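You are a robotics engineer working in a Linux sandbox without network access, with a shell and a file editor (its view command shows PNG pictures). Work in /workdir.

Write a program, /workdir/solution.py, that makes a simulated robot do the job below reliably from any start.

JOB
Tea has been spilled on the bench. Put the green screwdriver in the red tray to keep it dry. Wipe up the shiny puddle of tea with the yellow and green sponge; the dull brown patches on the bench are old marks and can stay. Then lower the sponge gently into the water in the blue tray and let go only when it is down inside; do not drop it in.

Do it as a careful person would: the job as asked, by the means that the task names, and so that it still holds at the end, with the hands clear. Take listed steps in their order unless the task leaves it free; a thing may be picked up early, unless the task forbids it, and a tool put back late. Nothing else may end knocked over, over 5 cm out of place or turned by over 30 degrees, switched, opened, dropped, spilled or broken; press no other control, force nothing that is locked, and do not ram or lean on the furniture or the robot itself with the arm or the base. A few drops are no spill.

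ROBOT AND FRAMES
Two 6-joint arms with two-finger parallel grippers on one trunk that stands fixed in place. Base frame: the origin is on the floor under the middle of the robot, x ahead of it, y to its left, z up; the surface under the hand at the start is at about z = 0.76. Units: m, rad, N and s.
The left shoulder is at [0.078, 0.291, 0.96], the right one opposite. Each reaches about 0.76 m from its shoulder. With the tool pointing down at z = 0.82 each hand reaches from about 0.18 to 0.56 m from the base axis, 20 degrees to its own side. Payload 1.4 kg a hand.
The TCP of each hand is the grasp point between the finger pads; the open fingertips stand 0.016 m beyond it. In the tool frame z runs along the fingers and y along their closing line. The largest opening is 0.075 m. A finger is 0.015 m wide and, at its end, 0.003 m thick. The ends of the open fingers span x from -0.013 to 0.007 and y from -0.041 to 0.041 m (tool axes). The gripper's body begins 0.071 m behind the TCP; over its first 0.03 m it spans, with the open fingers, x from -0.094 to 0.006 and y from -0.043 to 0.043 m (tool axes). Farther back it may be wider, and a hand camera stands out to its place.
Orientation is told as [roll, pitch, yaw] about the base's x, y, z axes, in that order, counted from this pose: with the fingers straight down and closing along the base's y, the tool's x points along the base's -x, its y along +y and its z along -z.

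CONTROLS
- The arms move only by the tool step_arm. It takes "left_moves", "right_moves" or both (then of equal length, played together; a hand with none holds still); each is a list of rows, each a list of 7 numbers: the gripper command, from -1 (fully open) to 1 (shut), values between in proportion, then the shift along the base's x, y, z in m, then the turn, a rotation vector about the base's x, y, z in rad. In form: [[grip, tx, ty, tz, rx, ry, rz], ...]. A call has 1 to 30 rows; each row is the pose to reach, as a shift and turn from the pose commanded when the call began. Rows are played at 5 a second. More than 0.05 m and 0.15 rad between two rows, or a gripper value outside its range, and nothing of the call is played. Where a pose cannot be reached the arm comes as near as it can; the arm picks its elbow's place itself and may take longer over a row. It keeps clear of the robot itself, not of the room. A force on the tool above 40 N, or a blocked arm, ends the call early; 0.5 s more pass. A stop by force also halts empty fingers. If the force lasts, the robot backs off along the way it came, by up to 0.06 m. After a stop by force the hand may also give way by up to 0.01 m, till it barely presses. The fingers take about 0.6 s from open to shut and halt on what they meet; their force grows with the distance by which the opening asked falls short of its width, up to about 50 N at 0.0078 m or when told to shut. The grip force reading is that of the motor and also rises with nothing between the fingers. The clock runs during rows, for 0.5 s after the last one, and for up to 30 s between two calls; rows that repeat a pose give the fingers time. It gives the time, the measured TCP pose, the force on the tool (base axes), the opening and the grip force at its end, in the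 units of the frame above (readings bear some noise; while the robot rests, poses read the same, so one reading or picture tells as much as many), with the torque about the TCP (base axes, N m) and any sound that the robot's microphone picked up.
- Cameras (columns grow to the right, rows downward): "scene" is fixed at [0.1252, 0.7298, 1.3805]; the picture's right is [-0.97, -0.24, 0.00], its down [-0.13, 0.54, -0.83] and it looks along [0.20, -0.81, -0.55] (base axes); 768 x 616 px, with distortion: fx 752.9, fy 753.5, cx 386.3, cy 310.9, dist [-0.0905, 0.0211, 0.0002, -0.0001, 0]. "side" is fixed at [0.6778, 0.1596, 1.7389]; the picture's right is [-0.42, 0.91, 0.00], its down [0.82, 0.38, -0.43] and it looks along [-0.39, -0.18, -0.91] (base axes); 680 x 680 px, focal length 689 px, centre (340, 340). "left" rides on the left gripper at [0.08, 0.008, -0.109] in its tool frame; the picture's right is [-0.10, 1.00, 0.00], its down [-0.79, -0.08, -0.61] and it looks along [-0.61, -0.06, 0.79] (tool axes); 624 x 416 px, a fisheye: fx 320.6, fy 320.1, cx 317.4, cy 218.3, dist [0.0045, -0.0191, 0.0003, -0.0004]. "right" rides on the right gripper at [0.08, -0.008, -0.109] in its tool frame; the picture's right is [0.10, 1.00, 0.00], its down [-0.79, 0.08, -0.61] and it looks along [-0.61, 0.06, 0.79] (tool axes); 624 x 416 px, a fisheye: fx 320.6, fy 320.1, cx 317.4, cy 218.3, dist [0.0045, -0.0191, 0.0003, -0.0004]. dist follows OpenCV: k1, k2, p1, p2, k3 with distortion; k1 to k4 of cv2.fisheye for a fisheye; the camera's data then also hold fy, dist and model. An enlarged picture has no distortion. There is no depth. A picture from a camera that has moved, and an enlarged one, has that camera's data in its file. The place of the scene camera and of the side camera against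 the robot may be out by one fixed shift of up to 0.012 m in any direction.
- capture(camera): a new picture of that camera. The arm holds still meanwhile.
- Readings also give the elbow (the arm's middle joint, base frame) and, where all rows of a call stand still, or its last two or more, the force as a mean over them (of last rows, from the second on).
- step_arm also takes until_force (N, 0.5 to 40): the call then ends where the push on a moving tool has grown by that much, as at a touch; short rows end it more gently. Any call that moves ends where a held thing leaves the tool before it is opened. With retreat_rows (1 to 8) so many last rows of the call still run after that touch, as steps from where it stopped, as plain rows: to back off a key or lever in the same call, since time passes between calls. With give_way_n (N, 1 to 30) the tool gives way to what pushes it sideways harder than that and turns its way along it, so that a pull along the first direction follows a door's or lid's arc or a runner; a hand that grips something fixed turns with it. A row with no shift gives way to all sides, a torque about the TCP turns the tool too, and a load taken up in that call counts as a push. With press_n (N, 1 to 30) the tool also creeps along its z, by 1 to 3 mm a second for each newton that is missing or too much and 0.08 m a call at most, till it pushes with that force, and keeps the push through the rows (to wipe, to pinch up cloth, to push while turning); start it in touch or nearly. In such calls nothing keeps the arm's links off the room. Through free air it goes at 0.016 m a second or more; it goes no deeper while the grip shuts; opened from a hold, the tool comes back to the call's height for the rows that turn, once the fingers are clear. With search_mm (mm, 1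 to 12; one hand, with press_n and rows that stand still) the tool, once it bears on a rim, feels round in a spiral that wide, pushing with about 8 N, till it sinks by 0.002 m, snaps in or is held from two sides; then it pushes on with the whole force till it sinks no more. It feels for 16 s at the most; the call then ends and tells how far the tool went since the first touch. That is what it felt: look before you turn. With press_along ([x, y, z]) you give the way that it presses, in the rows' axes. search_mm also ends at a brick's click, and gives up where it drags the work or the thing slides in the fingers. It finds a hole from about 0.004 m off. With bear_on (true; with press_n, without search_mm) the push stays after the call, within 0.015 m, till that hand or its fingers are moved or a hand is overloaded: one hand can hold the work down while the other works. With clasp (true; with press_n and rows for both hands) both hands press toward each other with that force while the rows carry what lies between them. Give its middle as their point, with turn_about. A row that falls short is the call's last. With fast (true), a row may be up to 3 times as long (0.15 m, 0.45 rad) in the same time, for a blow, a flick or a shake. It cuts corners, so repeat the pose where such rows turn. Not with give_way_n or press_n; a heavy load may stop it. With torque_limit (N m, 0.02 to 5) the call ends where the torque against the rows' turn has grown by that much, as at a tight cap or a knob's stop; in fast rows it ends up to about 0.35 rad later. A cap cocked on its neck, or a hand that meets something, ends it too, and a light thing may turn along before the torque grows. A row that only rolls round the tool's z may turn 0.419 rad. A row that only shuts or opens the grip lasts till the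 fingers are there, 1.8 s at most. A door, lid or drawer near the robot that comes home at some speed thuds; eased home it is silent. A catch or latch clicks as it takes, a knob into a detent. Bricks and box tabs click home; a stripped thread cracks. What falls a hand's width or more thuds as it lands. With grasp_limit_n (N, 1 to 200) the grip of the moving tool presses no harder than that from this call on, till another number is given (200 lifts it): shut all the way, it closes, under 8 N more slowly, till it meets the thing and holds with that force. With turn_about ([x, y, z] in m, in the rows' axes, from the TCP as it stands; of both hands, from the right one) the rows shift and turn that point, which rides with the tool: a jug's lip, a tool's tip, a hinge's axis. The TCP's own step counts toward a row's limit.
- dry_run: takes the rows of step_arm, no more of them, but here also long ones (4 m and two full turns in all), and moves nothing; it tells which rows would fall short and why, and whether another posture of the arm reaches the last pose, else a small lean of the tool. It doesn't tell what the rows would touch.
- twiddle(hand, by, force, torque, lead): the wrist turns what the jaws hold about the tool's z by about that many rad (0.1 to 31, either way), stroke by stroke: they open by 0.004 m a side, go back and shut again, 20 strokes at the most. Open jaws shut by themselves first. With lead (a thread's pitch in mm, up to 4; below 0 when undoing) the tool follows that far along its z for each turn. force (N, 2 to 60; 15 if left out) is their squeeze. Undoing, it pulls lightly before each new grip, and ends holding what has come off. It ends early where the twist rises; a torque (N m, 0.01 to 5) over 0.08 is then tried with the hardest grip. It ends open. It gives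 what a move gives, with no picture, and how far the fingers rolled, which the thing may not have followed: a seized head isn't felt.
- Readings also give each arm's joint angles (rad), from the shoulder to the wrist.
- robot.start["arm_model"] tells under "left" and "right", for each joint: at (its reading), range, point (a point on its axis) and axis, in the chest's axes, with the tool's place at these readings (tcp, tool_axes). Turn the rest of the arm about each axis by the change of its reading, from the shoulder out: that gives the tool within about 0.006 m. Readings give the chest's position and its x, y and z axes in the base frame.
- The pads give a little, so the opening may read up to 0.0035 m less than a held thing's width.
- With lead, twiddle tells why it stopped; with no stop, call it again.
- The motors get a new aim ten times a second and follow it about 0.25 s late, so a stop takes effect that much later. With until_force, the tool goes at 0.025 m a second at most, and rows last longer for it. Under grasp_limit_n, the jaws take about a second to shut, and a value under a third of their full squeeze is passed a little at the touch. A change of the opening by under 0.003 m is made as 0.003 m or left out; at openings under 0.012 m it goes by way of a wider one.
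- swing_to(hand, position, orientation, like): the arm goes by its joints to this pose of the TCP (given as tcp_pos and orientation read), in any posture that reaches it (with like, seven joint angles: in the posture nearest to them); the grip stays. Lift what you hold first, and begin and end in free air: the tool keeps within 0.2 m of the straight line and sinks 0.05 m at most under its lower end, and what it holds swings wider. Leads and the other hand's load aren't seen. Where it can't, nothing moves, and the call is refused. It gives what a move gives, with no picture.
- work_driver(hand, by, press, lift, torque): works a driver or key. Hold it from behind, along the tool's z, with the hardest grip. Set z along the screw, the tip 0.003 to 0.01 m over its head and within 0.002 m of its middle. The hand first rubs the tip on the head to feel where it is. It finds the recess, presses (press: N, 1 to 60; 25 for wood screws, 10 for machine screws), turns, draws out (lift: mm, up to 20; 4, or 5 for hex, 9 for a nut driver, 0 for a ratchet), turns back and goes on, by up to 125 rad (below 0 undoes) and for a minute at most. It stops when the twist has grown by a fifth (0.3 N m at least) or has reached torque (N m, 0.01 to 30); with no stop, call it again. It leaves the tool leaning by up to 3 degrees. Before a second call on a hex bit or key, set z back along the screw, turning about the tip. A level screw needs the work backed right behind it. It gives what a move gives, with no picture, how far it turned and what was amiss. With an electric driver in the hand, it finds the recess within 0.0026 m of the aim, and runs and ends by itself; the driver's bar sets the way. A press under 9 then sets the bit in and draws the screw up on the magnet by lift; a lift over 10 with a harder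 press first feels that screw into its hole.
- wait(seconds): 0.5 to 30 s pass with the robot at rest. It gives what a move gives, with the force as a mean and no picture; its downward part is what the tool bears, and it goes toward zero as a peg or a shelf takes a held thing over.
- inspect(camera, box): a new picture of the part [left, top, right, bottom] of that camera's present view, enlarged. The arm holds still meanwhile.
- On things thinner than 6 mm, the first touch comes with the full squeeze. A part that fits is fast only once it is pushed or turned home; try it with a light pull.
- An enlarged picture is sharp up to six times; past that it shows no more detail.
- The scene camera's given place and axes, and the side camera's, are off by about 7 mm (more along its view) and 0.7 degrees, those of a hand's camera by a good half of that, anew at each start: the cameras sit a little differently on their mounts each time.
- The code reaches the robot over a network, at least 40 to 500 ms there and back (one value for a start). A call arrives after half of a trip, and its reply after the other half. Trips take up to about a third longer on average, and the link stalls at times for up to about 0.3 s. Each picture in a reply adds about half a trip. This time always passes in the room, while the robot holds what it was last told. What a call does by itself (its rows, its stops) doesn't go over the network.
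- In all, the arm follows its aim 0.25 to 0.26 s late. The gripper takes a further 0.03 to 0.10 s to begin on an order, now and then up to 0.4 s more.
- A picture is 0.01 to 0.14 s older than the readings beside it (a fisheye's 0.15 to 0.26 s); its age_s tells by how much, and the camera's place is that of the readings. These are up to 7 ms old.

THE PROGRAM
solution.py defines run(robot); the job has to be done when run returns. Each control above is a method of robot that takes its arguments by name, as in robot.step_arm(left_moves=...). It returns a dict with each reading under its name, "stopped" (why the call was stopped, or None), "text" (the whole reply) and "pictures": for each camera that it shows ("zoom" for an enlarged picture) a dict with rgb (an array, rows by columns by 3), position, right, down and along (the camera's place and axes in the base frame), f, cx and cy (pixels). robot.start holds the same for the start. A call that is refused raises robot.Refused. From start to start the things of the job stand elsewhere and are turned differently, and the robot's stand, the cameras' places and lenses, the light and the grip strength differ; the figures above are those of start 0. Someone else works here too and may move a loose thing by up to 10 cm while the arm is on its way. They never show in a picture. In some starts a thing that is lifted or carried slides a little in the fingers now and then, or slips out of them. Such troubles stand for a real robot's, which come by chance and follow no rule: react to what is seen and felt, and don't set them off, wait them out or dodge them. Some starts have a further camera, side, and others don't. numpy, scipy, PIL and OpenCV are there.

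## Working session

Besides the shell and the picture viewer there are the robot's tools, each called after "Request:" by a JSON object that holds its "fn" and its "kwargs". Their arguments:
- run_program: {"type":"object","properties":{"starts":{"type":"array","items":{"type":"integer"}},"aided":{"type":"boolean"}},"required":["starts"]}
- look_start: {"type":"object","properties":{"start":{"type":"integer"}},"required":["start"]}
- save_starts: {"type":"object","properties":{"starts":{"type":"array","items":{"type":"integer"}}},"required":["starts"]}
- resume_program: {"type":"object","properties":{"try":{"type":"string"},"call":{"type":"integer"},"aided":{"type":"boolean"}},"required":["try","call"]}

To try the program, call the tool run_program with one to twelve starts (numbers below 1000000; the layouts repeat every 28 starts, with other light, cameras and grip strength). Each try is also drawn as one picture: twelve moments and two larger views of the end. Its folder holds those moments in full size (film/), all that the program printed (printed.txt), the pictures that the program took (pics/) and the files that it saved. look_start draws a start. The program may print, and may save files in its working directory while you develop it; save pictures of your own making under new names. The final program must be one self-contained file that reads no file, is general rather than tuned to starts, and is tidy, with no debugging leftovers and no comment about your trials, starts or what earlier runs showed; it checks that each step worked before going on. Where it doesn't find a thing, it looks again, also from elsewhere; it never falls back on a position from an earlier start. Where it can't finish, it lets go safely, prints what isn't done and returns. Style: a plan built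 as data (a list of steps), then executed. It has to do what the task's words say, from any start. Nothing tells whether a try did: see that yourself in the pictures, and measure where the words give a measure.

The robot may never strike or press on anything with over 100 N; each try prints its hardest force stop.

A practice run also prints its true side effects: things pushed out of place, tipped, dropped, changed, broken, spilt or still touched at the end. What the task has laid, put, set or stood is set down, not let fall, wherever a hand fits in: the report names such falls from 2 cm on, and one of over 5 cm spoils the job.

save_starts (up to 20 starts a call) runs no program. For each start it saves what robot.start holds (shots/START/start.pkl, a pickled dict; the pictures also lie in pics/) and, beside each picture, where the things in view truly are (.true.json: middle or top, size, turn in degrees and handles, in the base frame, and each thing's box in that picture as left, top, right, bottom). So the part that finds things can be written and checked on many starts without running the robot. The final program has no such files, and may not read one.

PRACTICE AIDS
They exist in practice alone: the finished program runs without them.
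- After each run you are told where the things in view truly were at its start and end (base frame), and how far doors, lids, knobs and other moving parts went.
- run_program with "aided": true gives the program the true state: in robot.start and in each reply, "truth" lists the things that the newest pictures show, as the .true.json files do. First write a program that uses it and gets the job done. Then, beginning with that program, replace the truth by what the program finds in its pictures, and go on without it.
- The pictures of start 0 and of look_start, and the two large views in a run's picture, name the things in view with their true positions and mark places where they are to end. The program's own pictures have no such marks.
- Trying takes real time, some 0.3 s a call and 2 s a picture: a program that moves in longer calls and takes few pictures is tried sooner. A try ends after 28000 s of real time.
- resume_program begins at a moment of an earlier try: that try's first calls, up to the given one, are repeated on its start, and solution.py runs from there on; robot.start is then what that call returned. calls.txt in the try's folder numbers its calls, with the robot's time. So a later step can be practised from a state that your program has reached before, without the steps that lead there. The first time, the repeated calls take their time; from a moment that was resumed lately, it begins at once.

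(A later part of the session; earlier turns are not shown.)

```bash
cd /workdir && cat src/c_world.py src/d_arm.py
```

```text
# ------------------------------------------------------------------ estimating the scene

class Mount:
    """Where a hand's camera truly sits on its gripper, told by the open fingertips."""

    def __init__(self):
        self.shift = np.zeros(3)
        self.always_dark = None

    def learn(self, view, tool):
        self.always_dark = view.dark if self.always_dark is None else self.always_dark & view.dark
        tips = []
        for u, v in view.pixels(carry(tool, FINGER_TIPS)).astype(int):
            window = self.always_dark[v - 35:v + 50, u - 40:u + 40].astype(np.uint8)
            _, labels = cv2.connectedComponents(cv2.morphologyEx(window, cv2.MORPH_OPEN, disc(1)))
            if not labels[-1].any():
                return
            rows, columns = np.nonzero(labels == np.bincount(labels[-1][labels[-1] > 0]).argmax())
            end = columns[rows <= rows.min() + 3]
            if rows.min() == 0 or np.ptp(end) > 12:
                return
            tips.append([end.mean() + u - 40, rows.min() + v - 35])
        camera = np.linalg.inv(tool) @ view.given
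        across = [np.eye(3) - np.outer(ray, ray) for ray in view.rays(tips) @ camera[:3, :3].T]
        place = np.linalg.solve(sum(across), sum(a @ tip for a, tip in zip(across, FINGER_TIPS)))
        miss = np.linalg.norm(across[0] @ (place - FINGER_TIPS[0]))
        if miss < 0.0015 and np.linalg.norm(place - camera[:3, 3]) < 0.02:
            self.shift = place - camera[:3, 3]


def edge_misfit(view, camera, rays, points):
    """How far edge rays miss the outline of the points, in standard deviations."""
    local = (points - camera[:3, 3]) @ camera[:3, :3]
    spread = np.hypot(1.2 / view.focal[0], 0.0012 / np.linalg.norm(local.mean(0)))
    return outside_by(rays, local) / spread


def robust_fit(start, mean, covariance, terms, scales):
    """Gauss-Newton fit of a Gaussian prior and (indices, misfit function) terms."""
    x, prior = start.copy(), np.linalg.inv(covariance)
    information = prior
    for scale in scales:
        information, gradient = prior.copy(), prior @ (x - mean)
        for index, misfit in terms:
            r = misfit(x[index])
            jacobian = np.array([misfit(x[index] + 1e-4 * e) - r for e in np.eye(len(index))]) / 1e-4
            weighted = jacobian / (1 + (r / scale) ** 2)
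            information[np.ix_(index, index)] += weighted @ jacobian.T
            gradient[index] += weighted @ r
        x -= np.linalg.solve(information, gradient)
    return x, np.linalg.inv(information)


class World:
    """A joint estimate of the things' places and of the cameras' and hands' errors."""

    AREA = Grid((0.10, -0.60), (0.95, 0.56), 0.004)
    FIXED_ERROR = np.array([0.007] * 3 + [0.007] * 3)
    HAND_ERROR = np.array([0.035] * 3 + [0.005] * 3)
    THING_DRIFT = np.array([0.002, 0.002, 0.02])
    THING_UNKNOWN = np.array([0.04, 0.04, 0.5])

    def __init__(self):
        cameras = ("scene", "side") + HANDS
        self.slot = {name: np.arange(6) + 6 * i for i, name in enumerate(cameras)}
        self.slot.update({name: np.arange(3) + 24 + 3 * i for i, name in enumerate(SIZE)})
        self.x = np.zeros(36)
        self.cov = np.diag(np.r_[np.tile(self.FIXED_ERROR, 2), np.tile(self.HAND_ERROR, 2),
                                 np.tile(self.THING_UNKNOWN, 4)] ** 2)
        self.known = set()
        self.seen_by = {name: [] for name in SIZE}

    def error(self, camera):
        return self.x[self.slot[camera]]

    def pose(self, thing, place=None):
        x, y, yaw = self.x[self.slot[thing]] if place is None else place
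        floor = TRAY_FLOOR if thing not in TRAYS and self.tray_at(self.x[self.slot[thing]]) else 0.0
        return frame((x, y, BENCH + floor + SIZE[thing][2] / 2), (0, 0, yaw))

    def tray_at(self, point):
        for tray in self.known.intersection(TRAYS):
            local = carry(np.linalg.inv(self.pose(tray)), np.array([[point[0], point[1], BENCH]]))
            if box_distance(local, TRAY)[0] < -TRAY_WALL:
                return tray
        return None

    def forget(self, thing):
        index = self.slot[thing]
        self.cov[index, :] = self.cov[:, index] = 0
        self.cov[index, index] = self.THING_UNKNOWN ** 2
        self.known.discard(thing)

    def hand_moved(self, hand, travel):
        """A hand's error changes with its posture; travel is the joints' change in rad."""
        change = np.repeat([0.004, 0.001], 3) + np.repeat([0.013, 0.0025], 3) * min(travel, 1.5)
        keep = np.ones(len(self.x))
        keep[self.slot[hand]] = np.sqrt(1 - np.minimum(change / self.HAND_ERROR, 0.5) ** 2)
        self.x *= keep
        self.cov *= np.outer(keep, keep)
        self.cov[self.slot[hand], self.slot[hand]] += change ** 2

    def update(self, views, things):
        """Takes in new pictures; a thing that is no longer where it was is found anew."""
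        self._aim(views, self.x)
        present = [thing for thing in things if thing != "screwdriver" and self._search(thing, views)]
        for thing in present:
            if thing not in self.known:
                self._settle_turn(thing, views, present)
        if "screwdriver" in things:
            self._aim(views, self._fit(views, present, self.x)[0])
            present += ["screwdriver"] * self._search("screwdriver", views)
        for thing in present:
            self.cov[self.slot[thing], self.slot[thing]] += self.THING_DRIFT ** 2
        x, cov, support = self._fit(views, present, self.x)
        surprise = np.abs(x - self.x) / np.sqrt(np.diag(self.cov))
        moved = [thing for thing in present if surprise[self.slot[thing]].max() > 3]
        for thing in moved:
            self.forget(thing)
        if moved:
            x, cov, support = self._fit(views, present, x)
        self.x, self.cov = x, cov
        self.seen_by = {thing: [name for name, seen in support if seen == thing] for thing in SIZE}
        self.known.update(thing for thing in present if self.seen_by[thing])
        self._aim(views, self.x)

    def _aim(self, views, x):
        for view in views:
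            view.pose = view.corrected(x[self.slot[view.name]])

    def _settle_turn(self, thing, views, present):
        """Keeps whichever of a rectangle's two quarter turns more of its edges agree with."""
        yaw = self.slot[thing][2]
        counts = []
        for _ in range(2):
            support = self._fit(views, present, self.x)[2]
            counts.append(sum(count for (_, seen), count in support.items() if seen == thing))
            self.x[yaw] += np.pi / 2
        self.x[yaw] += np.pi / 2 * np.argmax(counts) - np.pi

    def _fit(self, views, things, x):
        """The fitted state, its covariance and the edge points that agree, by camera and thing."""
        terms = {}
        for view in views:
            for thing in things:
                points = carry(self.pose(thing), OUTLINE[thing])
                rays = view.edge_rays(thing, points) if view.trust(points.mean(0)) > 0.3 else None
                if rays is not None:
                    terms[view.name, thing] = self._term(view, thing, rays)
        for scales in ((12, 12, 6, 6, 3, 2, 1, 1), (1, 0.6, 0.6, 0.6)):
            x, cov = robust_fit(x, self.x, self.cov, terms.values(), scales)
            agree = {key: np.abs(misfit(x[index])) < 1.2 for key, (index, misfit) in terms.items()}
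            terms = {key: term for key, term in terms.items() if agree[key].mean() > 0.4}
        return x, cov, {key: agree[key].sum() for key in terms}

    def find_shaft(self, view):
        """Turns the screwdriver's frame toward the shaft: the handle has its neck at that end."""
        strip = Grid((-0.09, -0.012), (0.0903, 0.0123), 0.0005)
        uv = view.pixels(carry(self.pose("screwdriver"), strip.at(0.0)))
        along, across = strip.xy[:, 0, 0], np.abs(strip.xy[0, :, 1])
        width = sample(view.solid["screwdriver"], uv).sum(1) * strip.step
        shade = cv2.blur(sample(view.val, uv), (1, 15))
        ridge = np.abs(shade - cv2.medianBlur(np.clip(shade * 200, 0, 255).astype(np.uint8), 15) / 200)
        evidence = 0.0
        for end in (1, -1):
            neck, belly, beyond = ((end * along > a) & (end * along < b)
                                   for a, b in ((0.019, 0.026), (0.003, 0.010), (0.036, 0.08)))
            line = np.median(ridge[beyond][:, across < 0.005].max(1))
            evidence += end * ((width[belly].mean() - width[neck].mean()) / 0.003 + min(line / 0.08, 1.5))
        if evidence < 0:
            self.x[self.slot["screwdriver"][2]] += np.pi
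        return abs(evidence)

    def _term(self, view, thing, rays):
        height = self.pose(thing)[2, 3]

        def misfit(p):
            points = carry(frame((p[6], p[7], height), (0, 0, p[8])), OUTLINE[thing])
            return edge_misfit(view, view.corrected(p[:6]), rays, points)
        return np.r_[self.slot[view.name], self.slot[thing]], misfit

    def _search(self, thing, views):
        """Slides the thing's footprint over the bench to see whether it has gone elsewhere."""
        grid, size = self.AREA, SIZE[thing]
        heights = np.unique(OUTLINE[thing][:, 2]) if thing != "screwdriver" else [0.0]
        levels = [grid.at(BENCH + size[2] / 2 + z) for z in heights]
        layers = []
        for view in views:
            own = view.solid[thing]
            other = (view.ground if thing in TRAYS else ~view.hidden) & ~own
            maps = np.array([sample(np.dstack([own, other]), view.pixels(level)) for level in levels])
            own, other = maps[..., 0].min(0), maps[..., 1].max(0)
            trust = view.trust(levels[0]).astype(np.float32)
            layers.append(np.dstack([own - other, other - own]) * trust[..., None])
        total = sum(layers)
        reach = int(np.hypot(*size[:2]) / 2 / grid.step) + 5
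        offsets = np.moveaxis(np.mgrid[-reach:reach + 1, -reach:reach + 1], 0, -1) * grid.step
        yaws = np.arange(0, np.pi, np.pi / 18)
        kernels, scores = [], []
        for yaw in yaws:
            d = box_distance(offsets @ frame(turn=(0, 0, yaw))[:2, :2], size)
            inner, outer = d < -0.002, (d > 0.004) & (d < 0.014)
            kernels.append(np.dstack([0.65 * inner / inner.sum(), 0.35 * outer / outer.sum()]))
            scores.append(sum(cv2.filter2D(total[..., i], -1, kernels[-1][..., i]) for i in (0, 1)))
        scores = np.array(scores)
        turn, row, column = np.unravel_index(scores.argmax(), scores.shape)
        patches = [np.pad(layer, ((reach, reach), (reach, reach), (0, 0)))
                   [row:row + 2 * reach + 1, column:column + 2 * reach + 1] for layer in layers]
        found = bool(max((patch * kernels[turn]).sum() for patch in patches) > 0.4)
        if thing in self.known:
            x, y, yaw = self.x[self.slot[thing]]
            close = np.linalg.norm(grid.xy - [x, y], axis=-1) < 0.015
            still = scores[np.abs(wrap(yaws - yaw, np.pi)) < 0.2][:, close].max(initial=-1)
            if still > 0.75 * scores.max() or (not found and still > -0.2):
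                return True
        self.forget(thing)
        if found:
            self.x[self.slot[thing]] = *grid.xy[row, column], yaws[turn]
        return found


# ------------------------------------------------------------------ arms

class Chain:
    """One arm's kinematics, for judging many poses at once."""

    def __init__(self, model, chest):
        limits = np.array(model["range"], float)
        self.used = np.flatnonzero(limits[:, 1] > limits[:, 0])
        self.limits = limits[self.used]
        self.rest = np.array(model["at"], float)[self.used]
        self.points = carry(chest, np.array(model["point"], float)[self.used])
        self.axes = np.array(model["axis"], float)[self.used] @ chest[:3, :3].T
        self.tool = chest @ frame(model["tcp"], Rotation.from_matrix(np.transpose(model["tool_axes"])).as_rotvec())

    def forward(self, joints):
        """The tool's poses, and each joint's axis and place, for rows of joint angles."""
        pose = np.tile(np.eye(4), (len(joints), 1, 1))
        axes, places = [], []
        for axis, point, angle in zip(self.axes, self.points, (joints - self.rest).T):
            axes.append(pose[:, :3, :3] @ axis)
            places.append(pose[:, :3, :3] @ point + pose[:, :3, 3])
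            turn = frame(turn=angle[:, None] * axis)
            turn[:, :3, 3] = point - turn[:, :3, :3] @ point
            pose = pose @ turn
        return pose @ self.tool, np.stack(axes, 1), np.stack(places, 1)

    def solve(self, poses):
        """Joint angles for the poses, and their room to the nearest limit (negative: out of reach)."""
        joints = np.tile(self.rest, (len(poses), 1))
        for _ in range(18):
            now, axes, places = self.forward(joints)
            miss = np.c_[poses[:, :3, 3] - now[:, :3, 3], 0.2 * turn_of(poses @ np.linalg.inv(now))]
            slope = np.concatenate([np.cross(axes, now[:, None, :3, 3] - places), 0.2 * axes], 2)
            step = np.linalg.solve(slope @ np.swapaxes(slope, 1, 2) + 1e-4 * np.eye(6), slope @ miss[..., None])[..., 0]
            step /= np.maximum(np.abs(step).max(1, keepdims=True) / 0.5, 1)
            joints = np.clip(joints + step, *self.limits.T)
        room = np.minimum(joints - self.limits[:, 0], self.limits[:, 1] - joints).min(1)
        miss = np.linalg.norm(miss, axis=1)
        return joints, np.where(miss < 0.001, room, -miss)


def hand_points(opening):
    """Points on the fingers, the gripper's body and its camera, in the tool frame."""
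    points = []
    for z in np.r_[0.016, np.arange(0.005, -0.076, -0.01)]:
        back = np.interp(-z, [-0.016, 0, 0.02, 0.04, 0.06], [-0.008, -0.018, -0.03, -0.05, -0.094])
        outer = opening / 2 + np.interp(-z, [-0.016, 0, 0.02, 0.058], [0.003, 0.005, 0.009, 0.022])
        points += [(x, y, z) for x in np.linspace(back, 0.008, 2 + int(-back / 0.025)) for y in (-outer, outer)]
    points += [(x, y, z) for x in np.linspace(-0.094, 0.006, 5) for y in (-0.045, 0, 0.045) for z in (-0.065, -0.1)]
    points += [(x, y, z) for x in (-0.085, 0.0) for y in (-0.04, 0.04) for z in (-0.16, -0.22)]
    points += [(x, y, -0.113) for x in np.linspace(0.015, 0.075, 4) for y in (-0.014, 0.014)]
    points += [(x, y, z) for x, z in ((0.076, -0.125), (0.093, -0.107), (0.11, -0.125)) for y in (-0.02, 0.02)]
    return np.array(points)


class Arm:
    """Moves one hand.  Poses given to it are true poses; it allows for the hand's error."""

    def __init__(self, robot, hand, world):
        self.robot, self.hand, self.world = robot, hand, world
        chest = frame(robot.start["chest position"],
                      Rotation.from_matrix(np.transpose(robot.start["chest axes"])).as_rotvec())
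        self.chain = Chain(robot.start["arm_model"][hand], chest)
        self.mount = Mount()
        self.grip = -1.0
        self.load = None
        self.hold = np.eye(4)
        self.note(robot.start)
        self.joints_at_look = self.joints

    def note(self, reply):
        turn = Rotation.from_euler("xyz", reply[self.hand + "_orientation"]).as_rotvec()
        self.reading = frame(reply[self.hand + "_tcp_pos"], turn) @ DOWN
        self.joints = np.array(reply[self.hand + "_joint angles"], float)[self.chain.used]
        self.width = reply[self.hand + "_width"]
        self.force = np.array(reply[self.hand + "_contact_force"], float)

    @property
    def pose(self):
        error = self.world.error(self.hand)
        pose = frame(turn=error[:3]) @ self.reading
        pose[:3, 3] = self.reading[:3, 3] + error[3:]
        return pose

    def as_read(self, poses):
        error = self.world.error(self.hand)
        read = frame(turn=-error[:3]) @ poses
        read[..., :3, 3] = poses[..., :3, 3] - error[3:]
        return read

    def room(self, poses):
        return self.chain.solve(self.as_read(np.asarray(poses)))[1]

    def balls(self):
        """Balls (x, y, z, radius) that cover the arm's links."""
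        places = self.chain.forward(self.joints[None])[2][0]
        corners = np.vstack([places[0] - [0, 0, 0.06], places[1:], carry(self.reading, np.array([[-0.044, 0, -0.1]]))])
        centres = np.vstack([np.linspace(a, b, 8) for a, b in zip(corners, corners[1:])])
        return np.c_[centres, np.full(len(centres), 0.06)]

    def _swing(self, pose):
        """Splits an orientation into a yaw, counted on from the arm's own direction, and a tilt."""
        x, y, z, w = Rotation.from_matrix((pose @ DOWN)[:3, :3]).as_quat()
        bearing = np.arctan2(*(pose[:3, 3] - self.chain.points[0])[1::-1])
        yaw = bearing + wrap(2 * np.arctan2(z, w) - bearing)
        return np.r_[pose[:3, 3], yaw, turn_of(frame(turn=(0, 0, -yaw)) @ pose @ DOWN)]

    def path(self, goals, pace, start=None):
        """Poses, a row apart, through the goals; it eases in and out and keeps a held thing level."""
        stations = [self._swing(pose) for pose in [self.pose if start is None else start, *goals]]
        legs = np.diff(stations, axis=0)
        lengths = np.maximum(np.linalg.norm(legs[:, :3], axis=1) / pace, np.linalg.norm(legs[:, 3:], axis=1) / 0.125)
        marks = np.r_[0, np.cumsum(lengths + 1e-6)]
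        count = int(np.ceil(marks[-1])) + 1
        speeds = np.minimum(np.minimum(np.arange(1, count + 1), np.arange(count, 0, -1)) / 2, 1)
        at = np.cumsum(speeds) / speeds.sum() * marks[-1]
        states = np.array([np.interp(at, marks, column) for column in np.transpose(stations)]).T
        return frame(states[:, :3], states[:, 3:4] * [0, 0, 1]) @ frame(turn=states[:, 4:]) @ DOWN

    def _rows(self, poses, origin):
        shifts, turns = poses[:, :3, 3] - origin[:3, 3], turn_of(poses @ np.linalg.inv(origin))
        return {self.hand + "_moves": np.c_[np.full(len(poses), self.grip), shifts, turns].tolist()}

    def can_follow(self, goals):
        """Whether the robot itself expects to get through these poses."""
        poses = self.as_read(self.path(goals, 0.05))
        poses = poses[np.unique(np.linspace(0, len(poses) - 1, 30).astype(int))]
        try:
            reply = self.robot.dry_run(**self._rows(poses, self.reading))
        except self.robot.Refused:
            return False
        return not any("fall short" in key and value for key, value in reply.items())

    def play(self, poses, **options):
        """Plays the poses as rows and tells why they ended early, if they did."""
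        poses, origin = self.as_read(np.asarray(poses)), self.reading
        count = int(np.ceil(len(poses) / 22))
        for part in np.array_split(poses, count):
            reply = self.robot.step_arm(**self._rows(part, origin), **options)
            self.note(reply)
            origin = part[-1]
            if reply["stopped"]:
                return reply["stopped"]
        return None

    def move(self, *goals, pace=0.04, **options):
        poses = self.path(goals, pace)
        return self.play(np.concatenate([poses, poses[-1:]]), **options)

    def open_to(self, width):
        self.grip = float(np.clip(1 - 2 * width / FULL_OPENING, -1, 1))

    def work_fingers(self, rows=3, **options):
        return self.play([self.pose] * rows, **options)

    def miss(self, goal):
        return np.linalg.norm(self.pose[:3, 3] - goal[:3, 3])
```

```bash
cd /workdir && cat src/e_plan.py src/f_tea.py src/g_job.py src/z_dev.py
```

```text
# ------------------------------------------------------------------ choosing poses

BEAM = (frame((0.03, 0, 0.80)), np.array([0.25, 0.90, 0.10]))
CLUTTER_HEIGHT = 0.03
TIP_GAP = {"screwdriver": 0.0025, "sponge": 0.009}
GRASP_OPENING = {"screwdriver": 0.036, "sponge": FULL_OPENING}
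RELEASE_OPENING = {"screwdriver": 0.030, "sponge": FULL_OPENING}
BODY = {
    "screwdriver": np.vstack([rounded_rectangle(HANDLE, 0.004, -0.008)[::3],
                              [(x, 0, -0.002) for x in HANDLE[0] / 2 + np.array([0.5, 1]) * SHAFT]]),
    "sponge": np.vstack([rounded_rectangle(SPONGE, 0.008, -0.016)[::2],
                         [(0, y, -0.016) for y in (-SPONGE[1] / 2, SPONGE[1] / 2)]]),
}


def grid_of(*axes):
    return np.stack(np.meshgrid(*axes, indexing="ij"), -1).reshape(-1, len(axes))


def clearance(world, points, ignore=()):
    """Least distance of each set of points from the trays' walls, the loose things and the robot's beam."""
    solids = [(*BEAM, False)] + [(world.pose(t), SIZE[t], t in TRAYS) for t in world.known if t not in ignore]
    least = np.full(points.shape[:-2], 1.0)
    for pose, size, hollow in solids:
        local = carry(np.linalg.inv(pose), points)
        level = box_distance(local, size)
        if hollow:
            level = np.maximum(level, -level - TRAY_WALL)
        above = local[..., 2] - size[2] / 2
        least = np.minimum(least, np.hypot(np.maximum(level, 0), np.maximum(above, 0)).min(-1))
    return least


def hand_clearance(world, tools, opening, thing):
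    """As clearance, for the hand; all but the fingers must also pass over the bench's clutter."""
    local = hand_points(opening)
    points = carry(tools, local)
    over_clutter = points[..., local[:, 2] < -0.06, 2].min(-1) - BENCH - CLUTTER_HEIGHT
    return np.minimum(clearance(world, points, [thing]), over_clutter)


def grasp_of(thing, flip, lean):
    """The tool's pose in the thing's frame, with the fingers closing across its width."""
    height = TIP_GAP[thing] - SIZE[thing][2] / 2 + FINGER_REACH * np.cos(lean) + 0.007 * np.sin(lean)
    along = 0.003 if thing == "screwdriver" else 0.0
    return (frame((along, 0, height), (0, 0, flip)) @ frame((-0.012 * np.sin(lean), 0, 0), (0, -lean, 0)) @ DOWN)


def best_reachable(arm, tools, costs, spare=0.02):
    """Index and cost of the cheapest pose that the arm reaches, there and a little above."""
    wrists = carry(tools, np.array([[-0.044, 0.0, -0.2]]))[:, 0]
    near = np.linalg.norm(wrists - arm.chain.points[1], axis=1) < 0.545
    order = [i for i in np.argsort(costs) if near[i] and np.isfinite(costs[i])]
    best = (None, np.inf)
    for first in range(0, min(len(order), 1500), 250):
        batch = np.array(order[first:first + 250])
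        if costs[batch[0]] > best[1]:
            break
        room = arm.room(tools[batch])
        batch, room = batch[room > spare], room[room > spare]
        if len(batch):
            room = np.minimum(room, arm.room(raised(tools[batch], 0.06)))
            total = np.where(room > spare, costs[batch] + 8 * np.maximum(0.25 - room, 0), np.inf)
            best = min(best, (batch[total.argmin()], total.min()), key=lambda choice: choice[1])
    return best


def choose_laying(world, arm, thing, tray, grasp):
    """The tool's pose for laying the thing well inside the tray, and how awkward it is."""
    places = grid_of(np.arange(-0.06, 0.061, 0.01), np.arange(-0.045, 0.046, 0.015), np.arange(24) * np.pi / 12)
    middles = np.c_[places[:, :2], np.full(len(places), TRAY_FLOOR + (SIZE[thing][2] - TRAY[2]) / 2)]
    flat = frame(middles, places[:, 2:] * [0, 0, 1])
    inside = -box_distance(carry(flat, BODY[thing]), TRAY).max(-1) - TRAY_WALL
    flat, inside = world.pose(tray) @ flat[inside > 0.010], inside[inside > 0.010]
    if thing == "screwdriver":
        tilts = [((angle, 0, 0), 1.5 * abs(angle) + 2 * angle ** 2) for angle in np.radians(np.arange(-48, 49, 8))]
    else:
        sense = -np.sign(grasp[1, 1])
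        tilts = [((0, sense * angle, 0), 15 * angle) for angle in np.radians([0, 5, 10, 16])]
    tools, costs = [], []
    for turn, penalty in tilts:
        poses = flat @ frame(turn=turn) @ grasp
        keep = np.linalg.norm(carry(poses, np.array([[-0.044, 0.0, -0.2]]))[:, 0] - arm.chain.points[1], axis=1) < 0.545
        free = np.minimum(inside[keep], hand_clearance(world, poses[keep], RELEASE_OPENING[thing], thing))
        tools.append(poses[keep])
        costs.append(np.where(free > 0.008, penalty + 120 * np.maximum(0.028 - free, 0) - 5 * inside[keep], np.inf))
    tools, costs = np.concatenate(tools), np.concatenate(costs)
    index, cost = best_reachable(arm, tools, costs)
    return (None if index is None else tools[index]), cost


def choose_grasp(world, arms, thing, tray, extra_cost=lambda arm, grasp: 0.0):
    """The hand and the grasp with which the thing can best be both taken and laid in its tray."""
    leans = np.radians([0, 18, 32] if thing == "screwdriver" else [0, 10, 18, 25, 31, 36])
    options = []
    for arm in arms:
        for flip, lean in grid_of([0, np.pi], leans):
            grasp = grasp_of(thing, flip, lean)
            tool = world.pose(thing) @ grasp
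            ways = np.array([backed(tool, by) for by in (0, 0.04, 0.09)])
            room = arm.room(ways).min()
            free = hand_clearance(world, ways, GRASP_OPENING[thing], thing).min()
            if room > 0.05 and free > 0.004:
                span = np.linalg.norm(tool[:2, 3] - arm.chain.points[0, :2])
                cost = 8 * max(0.25 - room, 0) + 100 * max(0.02 - free, 0) + 2 * lean + 4 * span
                options.append((cost, arm, grasp, ways))
    best = (np.inf, None, None)
    for cost, arm, grasp, ways in sorted(options, key=lambda option: option[0]):
        if cost < best[0]:
            cost += choose_laying(world, arm, thing, tray, grasp)[1]
        if cost < best[0]:
            cost += extra_cost(arm, grasp)
        if cost < best[0] and arm.can_follow([raised(ways[2], 0.03), *ways[::-1]]):
            best = (cost, arm, grasp)
    return best[1:]


# ------------------------------------------------------------------ the tea

def find_puddle(views):
    """Points covering the puddle: a smooth, amber patch amid white bench.  Old marks are mottled and greyer."""
    grid = Grid((0.12, -0.45), (0.80, 0.45), 0.002)
    points = grid.at(BENCH)
    tinted, glossy, white, seen = np.zeros((4, *grid.shape))
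    for view in views:
        uv = view.pixels(points)
        hue, sat = sample(view.hue, uv), sample(view.sat, uv)
        exposed = np.clip((0.97 - view.burnt) / 0.3, 0.02, 1)
        weight = view.trust(points) * (sample(~view.hidden, uv) > 0.99) * exposed
        amber = (hue > 30) & (hue < 58) & (sat > 0.12) & (sat < 0.48)
        rough = cv2.medianBlur(np.abs(sat - cv2.blur(sat, (5, 5))), 5) / np.maximum(sat, 0.01)
        tinted += weight * filled(amber)
        glossy += weight * (amber & (sat > 0.24) & (rough < 0.022))
        white += weight * ((sat < 0.12) & (sample(view.val, uv) > 0.5))
        seen += weight
    seen = np.maximum(seen, 1e-3)
    patches = cv2.morphologyEx((tinted > 0.4 * seen).astype(np.uint8), cv2.MORPH_OPEN, disc(2))
    count, labels = cv2.connectedComponents(patches)
    best, most = None, 0.0004
    for patch in (labels == i for i in range(1, count)):
        around = (cv2.dilate(patch.astype(np.uint8), disc(6)) > 0) & ~patch
        gloss = glossy[patch].sum() / seen[patch].sum()
        area = gloss * patch.sum() * grid.step ** 2
        if gloss > 0.2 and white[around].sum() > 0.6 * seen[around].sum() and area > most:
            best, most = grid.xy[filled(patch)], area
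    return best


# ------------------------------------------------------------------ the job

PARKED = {"left": frame((0.29, 0.35, 0.97), (0, 0, -0.5)) @ DOWN,
          "right": frame((0.29, -0.33, 0.97), (0, 0, 0.6)) @ DOWN}
GRIP_FORCE = {"screwdriver": 35, "sponge": 15}
HELD_WIDTH = {"screwdriver": (0.008, 0.024), "sponge": (0.02, 0.071)}
TRAVEL_HEIGHT = BENCH + 0.11


class Job:
    def __init__(self, robot):
        self.robot = robot
        self.world = World()
        self.arms = {hand: Arm(robot, hand, self.world) for hand in HANDS}
        self.fixed = [name for name in ("scene", "side") if name in robot.start["pictures"]]
        self.puddle = None
        self.take_in(robot.start["pictures"])

    # -- looking

    def take_in(self, pictures):
        views = {name: View(name, picture) for name, picture in pictures.items() if name in self.world.slot}
        for name, view in views.items():
            arm = self.arms.get(name)
            if arm:
                if arm.grip == -1 and arm.width > FULL_OPENING - 0.001:
                    arm.mount.learn(view, arm.reading)
                view.given[:3, 3] += arm.reading[:3, :3] @ arm.mount.shift
                view.pivot = arm.reading[:3, 3]
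                self.world.hand_moved(name, np.linalg.norm(arm.joints - arm.joints_at_look))
                arm.joints_at_look = arm.joints
            else:
                view.hide(np.vstack([arm.balls() for arm in self.arms.values()]))
        held = [arm.load for arm in self.arms.values()]
        self.world.update(list(views.values()), [thing for thing in SIZE if thing not in held])
        return views

    def look(self, *hands):
        """New pictures from the fixed cameras and from these hands."""
        return self.take_in({name: self.robot.capture(camera=name)["pictures"][name]
                             for name in [*self.fixed, *hands]})

    # -- moving

    def travel(self, arm, goal):
        """Takes an empty hand to the goal, over everything on the bench."""
        def lifted(pose):
            return raised(pose, max(TRAVEL_HEIGHT - pose[2, 3], 0))
        if arm.move(lifted(arm.pose), lifted(goal), goal):
            raise Setback("the %s hand was stopped on its way" % arm.hand)

    def park(self, arm):
        if arm.load is None and arm.miss(PARKED[arm.hand]) > 0.03:
            arm.open_to(FULL_OPENING)
            self.travel(arm, PARKED[arm.hand])

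    def other(self, arm):
        return self.arms[HANDS[1 - HANDS.index(arm.hand)]]

    def holder(self, thing):
        for arm in self.arms.values():
            if arm.load == thing:
                return arm
        raise Setback("the %s is not in hand" % thing)

    # -- steps

    def survey(self):
        for arm in self.arms.values():
            self.park(arm)
        views = self.look(*HANDS)
        self.puddle = find_puddle(views.values())

    def pick(self, thing, tray):
        world = self.world
        arm, grasp = choose_grasp(world, self.arms.values(), thing, tray)
        for _ in range(4):
            self.park(self.other(arm))
            arm.open_to(FULL_OPENING)
            self.travel(arm, backed(world.pose(thing) @ grasp, 0.09))
            views = self.look(arm.hand)
            if thing == "screwdriver":
                print("shaft", world.find_shaft(views[arm.hand]))
            arm, grasp = choose_grasp(world, self.arms.values(), thing, tray)
            goal = backed(world.pose(thing) @ grasp, 0.09)
            if arm.miss(goal) < 0.03 and np.linalg.norm(turn_of(goal @ np.linalg.inv(arm.pose))) < 0.4:
                break
        standoff = SIZE[thing][2] - TIP_GAP[thing] + 0.014
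        for _ in range(5):
            arm.move(backed(world.pose(thing) @ grasp, standoff), pace=0.02)
            self.look(arm.hand)
            off = (np.linalg.inv(arm.pose) @ backed(world.pose(thing) @ grasp, standoff))
            print("off", off[:3, 3].round(4), turn_of(off).round(3))
            if abs(off[1, 3]) < 0.002 and abs(off[0, 3]) < 0.006:
                break
        arm.open_to(GRASP_OPENING[thing])
        if thing == "screwdriver":
            arm.work_fingers()
        stop = arm.move(world.pose(thing) @ grasp, pace=0.008, until_force=10)
        self.look(arm.hand)
        off = np.linalg.inv(arm.pose) @ world.pose(thing) @ grasp
        print("down", stop, off[:3, 3].round(4), turn_of(off).round(3))
        arm.hold = np.linalg.inv(arm.pose) @ world.pose(thing)
        arm.hold[1, 3] = 0
        arm.open_to(0)
        arm.work_fingers(6, grasp_limit_n=GRIP_FORCE[thing])
        arm.load = thing
        world.forget(thing)
        print("width", arm.width)
        print(arm.move(raised(arm.pose, 0.03), pace=0.015))
        self.look(arm.hand)

    def lay(self, thing, tray):
        world, arm = self.world, self.holder(thing)
        grasp = np.linalg.inv(arm.hold)
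        goal, _ = choose_laying(world, arm, thing, tray, grasp)
        over = raised(goal, 0.055)
        print(arm.move(raised(arm.pose, over[2, 3] - arm.pose[2, 3]), over, pace=0.025))
        self.look(arm.hand)
        goal, _ = choose_laying(world, arm, thing, tray, grasp)
        print(arm.move(raised(goal, 0.055), pace=0.02))
        print(arm.move(raised(goal, 0.012), pace=0.012))
        self.look(arm.hand)
        for dz in (0.004, -0.002, -0.008):
            print("lower", dz, arm.move(raised(goal, dz), pace=0.004, until_force=8), (arm.pose - goal)[:3, 3].round(4), arm.force)
        self.look(arm.hand)
        arm.open_to(RELEASE_OPENING[thing])
        arm.work_fingers(4)
        arm.load = None
        print(arm.move(backed(arm.pose, 0.03), raised(backed(arm.pose, 0.04), 0.05), pace=0.015))
        self.look(arm.hand)
        self.park(arm)

    def wipe(self):
        world, arm = self.world, self.holder("sponge")
        grasp = np.linalg.inv(arm.hold)
        middle = self.puddle.mean(0)
        def at(dx, dy, dz=0.0):
            return frame((middle[0] + dx, middle[1] + dy, BENCH + 0.016 + dz), (0, 0, 0 if grasp[1, 1] > 0 else np.pi)) @ grasp
        right = self.arms["right"]
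        self.travel(right, frame((0.32, -0.22, 0.92), (0, 0, 1.2)) @ DOWN)
        for y in (0.0, -0.05):
            print(arm.move(at(0, 0.09, 0.03), pace=0.025))
            self.look(*HANDS)
            for dz in (0.008, 0.002, -0.004):
                print("lower", dz, arm.move(at(0, 0.09, dz), pace=0.005, until_force=8), (arm.pose - at(0, 0.09))[:3, 3].round(4), arm.force)
            self.look(*HANDS)
            goal = frame((0, y - 0.06, 0)) @ arm.pose
            print("stroke", arm.move(goal, pace=0.012, press_n=5, press_along=[0, 0, -1]), (arm.pose - goal)[:3, 3].round(4), arm.force)
            self.look(*HANDS)
            arm.move(raised(arm.pose, 0.03), at(0, 0.13, 0.03), pace=0.02)
            self.look(*HANDS)


def run(robot):
    job = Job(robot)
    job.survey()
    job.pick("screwdriver", "red tray")
    job.lay("screwdriver", "red tray")
    job.look(*HANDS)
    job.pick("sponge", "blue tray")
    job.wipe()
    job.lay("sponge", "blue tray")
    job.look(*HANDS)


# ---- development wrapper (not part of the final program)
import pickle as _pk, traceback as _tb
_run = run
_LOG = []
def _truth(reply):
    o = {}
    for t in reply.get('truth') or []:
        n = t['name']
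        if n == 'terminal screwdriver':
            y = np.radians(t['yaw']); o['screwdriver'] = np.array([t['centre'][0]-0.0315*np.cos(y), t['centre'][1]-0.0315*np.sin(y), y])
        if n == 'tray reject': o['red tray'] = np.array([*t['top'][:2], np.radians(t['yaw'])])
        if n == 'TO TEST tray': o['blue tray'] = np.array([*t['centre'][:2], np.radians(t['yaw'])])
        if n == 'sponge':
            c = np.array(t['corners'])[:, :2]; a, b = c[1]-c[0], c[2]-c[1]; d = a if a@a > b@b else b
            o['sponge'] = np.array([*t['centre'][:2], np.arctan2(d[1], d[0])])
    return o
class _Spy:
    def __init__(s, robot): s.r = robot; s.start = robot.start; s.Refused = robot.Refused; s.n = 0; s.truth = _truth(robot.start); s.raw = {}
    def __getattr__(s, name):
        def call(**k):
            r = getattr(s.r, name)(**k); s.n += 1
            _LOG.append((name, k, {a: b for a, b in r.items() if a != 'pictures'}, {c: ({a: b for a, b in p.items() if a != 'rgb'}, cv2.imencode('.png', np.asarray(p['rgb']))[1]) for c, p in (r.get('pictures') or {}).items()}))
            s.truth.update(_truth(r)); s.raw.update({t['name']: t for t in r.get('truth') or []})
            extra = {a: b for a, b in r.items() if a not in s.start and 'joints allow' not in a and 'mean force' not in a and a not in ('taken', 'pictures')}
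            if name == 'step_arm':
                h = 'left' if 'left_moves' in k else 'right'
                print(f"   #{s.n} t{r['t']} {h[0]} x{len(k[h+'_moves'])} {({a: b for a, b in k.items() if 'moves' not in a}) or ''} p{r[h+'_tcp_pos']} F{r[h+'_contact_force']} w{r[h+'_width']} g{r[h+'_grasp_force']}", ('STOP ' + r['stopped']) if r['stopped'] else '', extra or '')
            elif name == 'dry_run' and any('short' in a for a in r): print('   dry', r['text'][:200])
            return r
        return call
def run(robot):
    spy = _Spy(robot); take = Job.take_in
    def take_in(self, pictures):
        views = take(self, pictures); w = self.world; out = []
        for t in SIZE:
            if t in w.known:
                x = w.x[w.slot[t]]; sb = ''.join(c[0].upper() if c == 'side' else c[0] for c in w.seen_by[t])
                if t in spy.truth: d = x - spy.truth[t]; out.append(f"{t[:3]}:{sb} e{d[0]*1000:.0f},{d[1]*1000:.0f},{np.degrees(wrap(d[2], np.pi)):.0f}")
                else: out.append(f"{t[:3]}:{sb} {x[0]*1000:.0f},{x[1]*1000:.0f},{np.degrees(wrap(x[2])):.0f}")
        for h in HANDS:
            if h in views: e = w.error(h); out.append(f"{h[0]}E {np.degrees(e[:3]).round(1)} {(e[3:]*1000).round(0)}")
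        for a in self.arms.values():
            t = spy.raw.get({'screwdriver': 'terminal screwdriver'}.get(a.load, a.load))
            if t: m = (a.pose @ a.hold @ frame((0.0315 * (a.load == 'screwdriver'), 0, 0))); out.append(f"held est {m[:3, 3].round(3)} tilt {np.degrees(np.arcsin(m[2, :2])).round(0)} true {t['centre']} {t.get('foot_top_z', t.get('top_z'))} {t.get('tilt', '')}")
        print(f"  look #{spy.n}", ' | '.join(out)); _LOG.append(('look', {c: v.pose for c, v in views.items()}, {a.hand: (a.pose, a.hold.copy(), a.load) for a in self.arms.values()}, w.x.copy()))
        return views
    Job.take_in = take_in
    try: _run(spy)
    finally:
        Job.take_in = take
        _pk.dump(({a: b for a, b in robot.start.items()}, _LOG), open('log.pkl', 'wb'))
```

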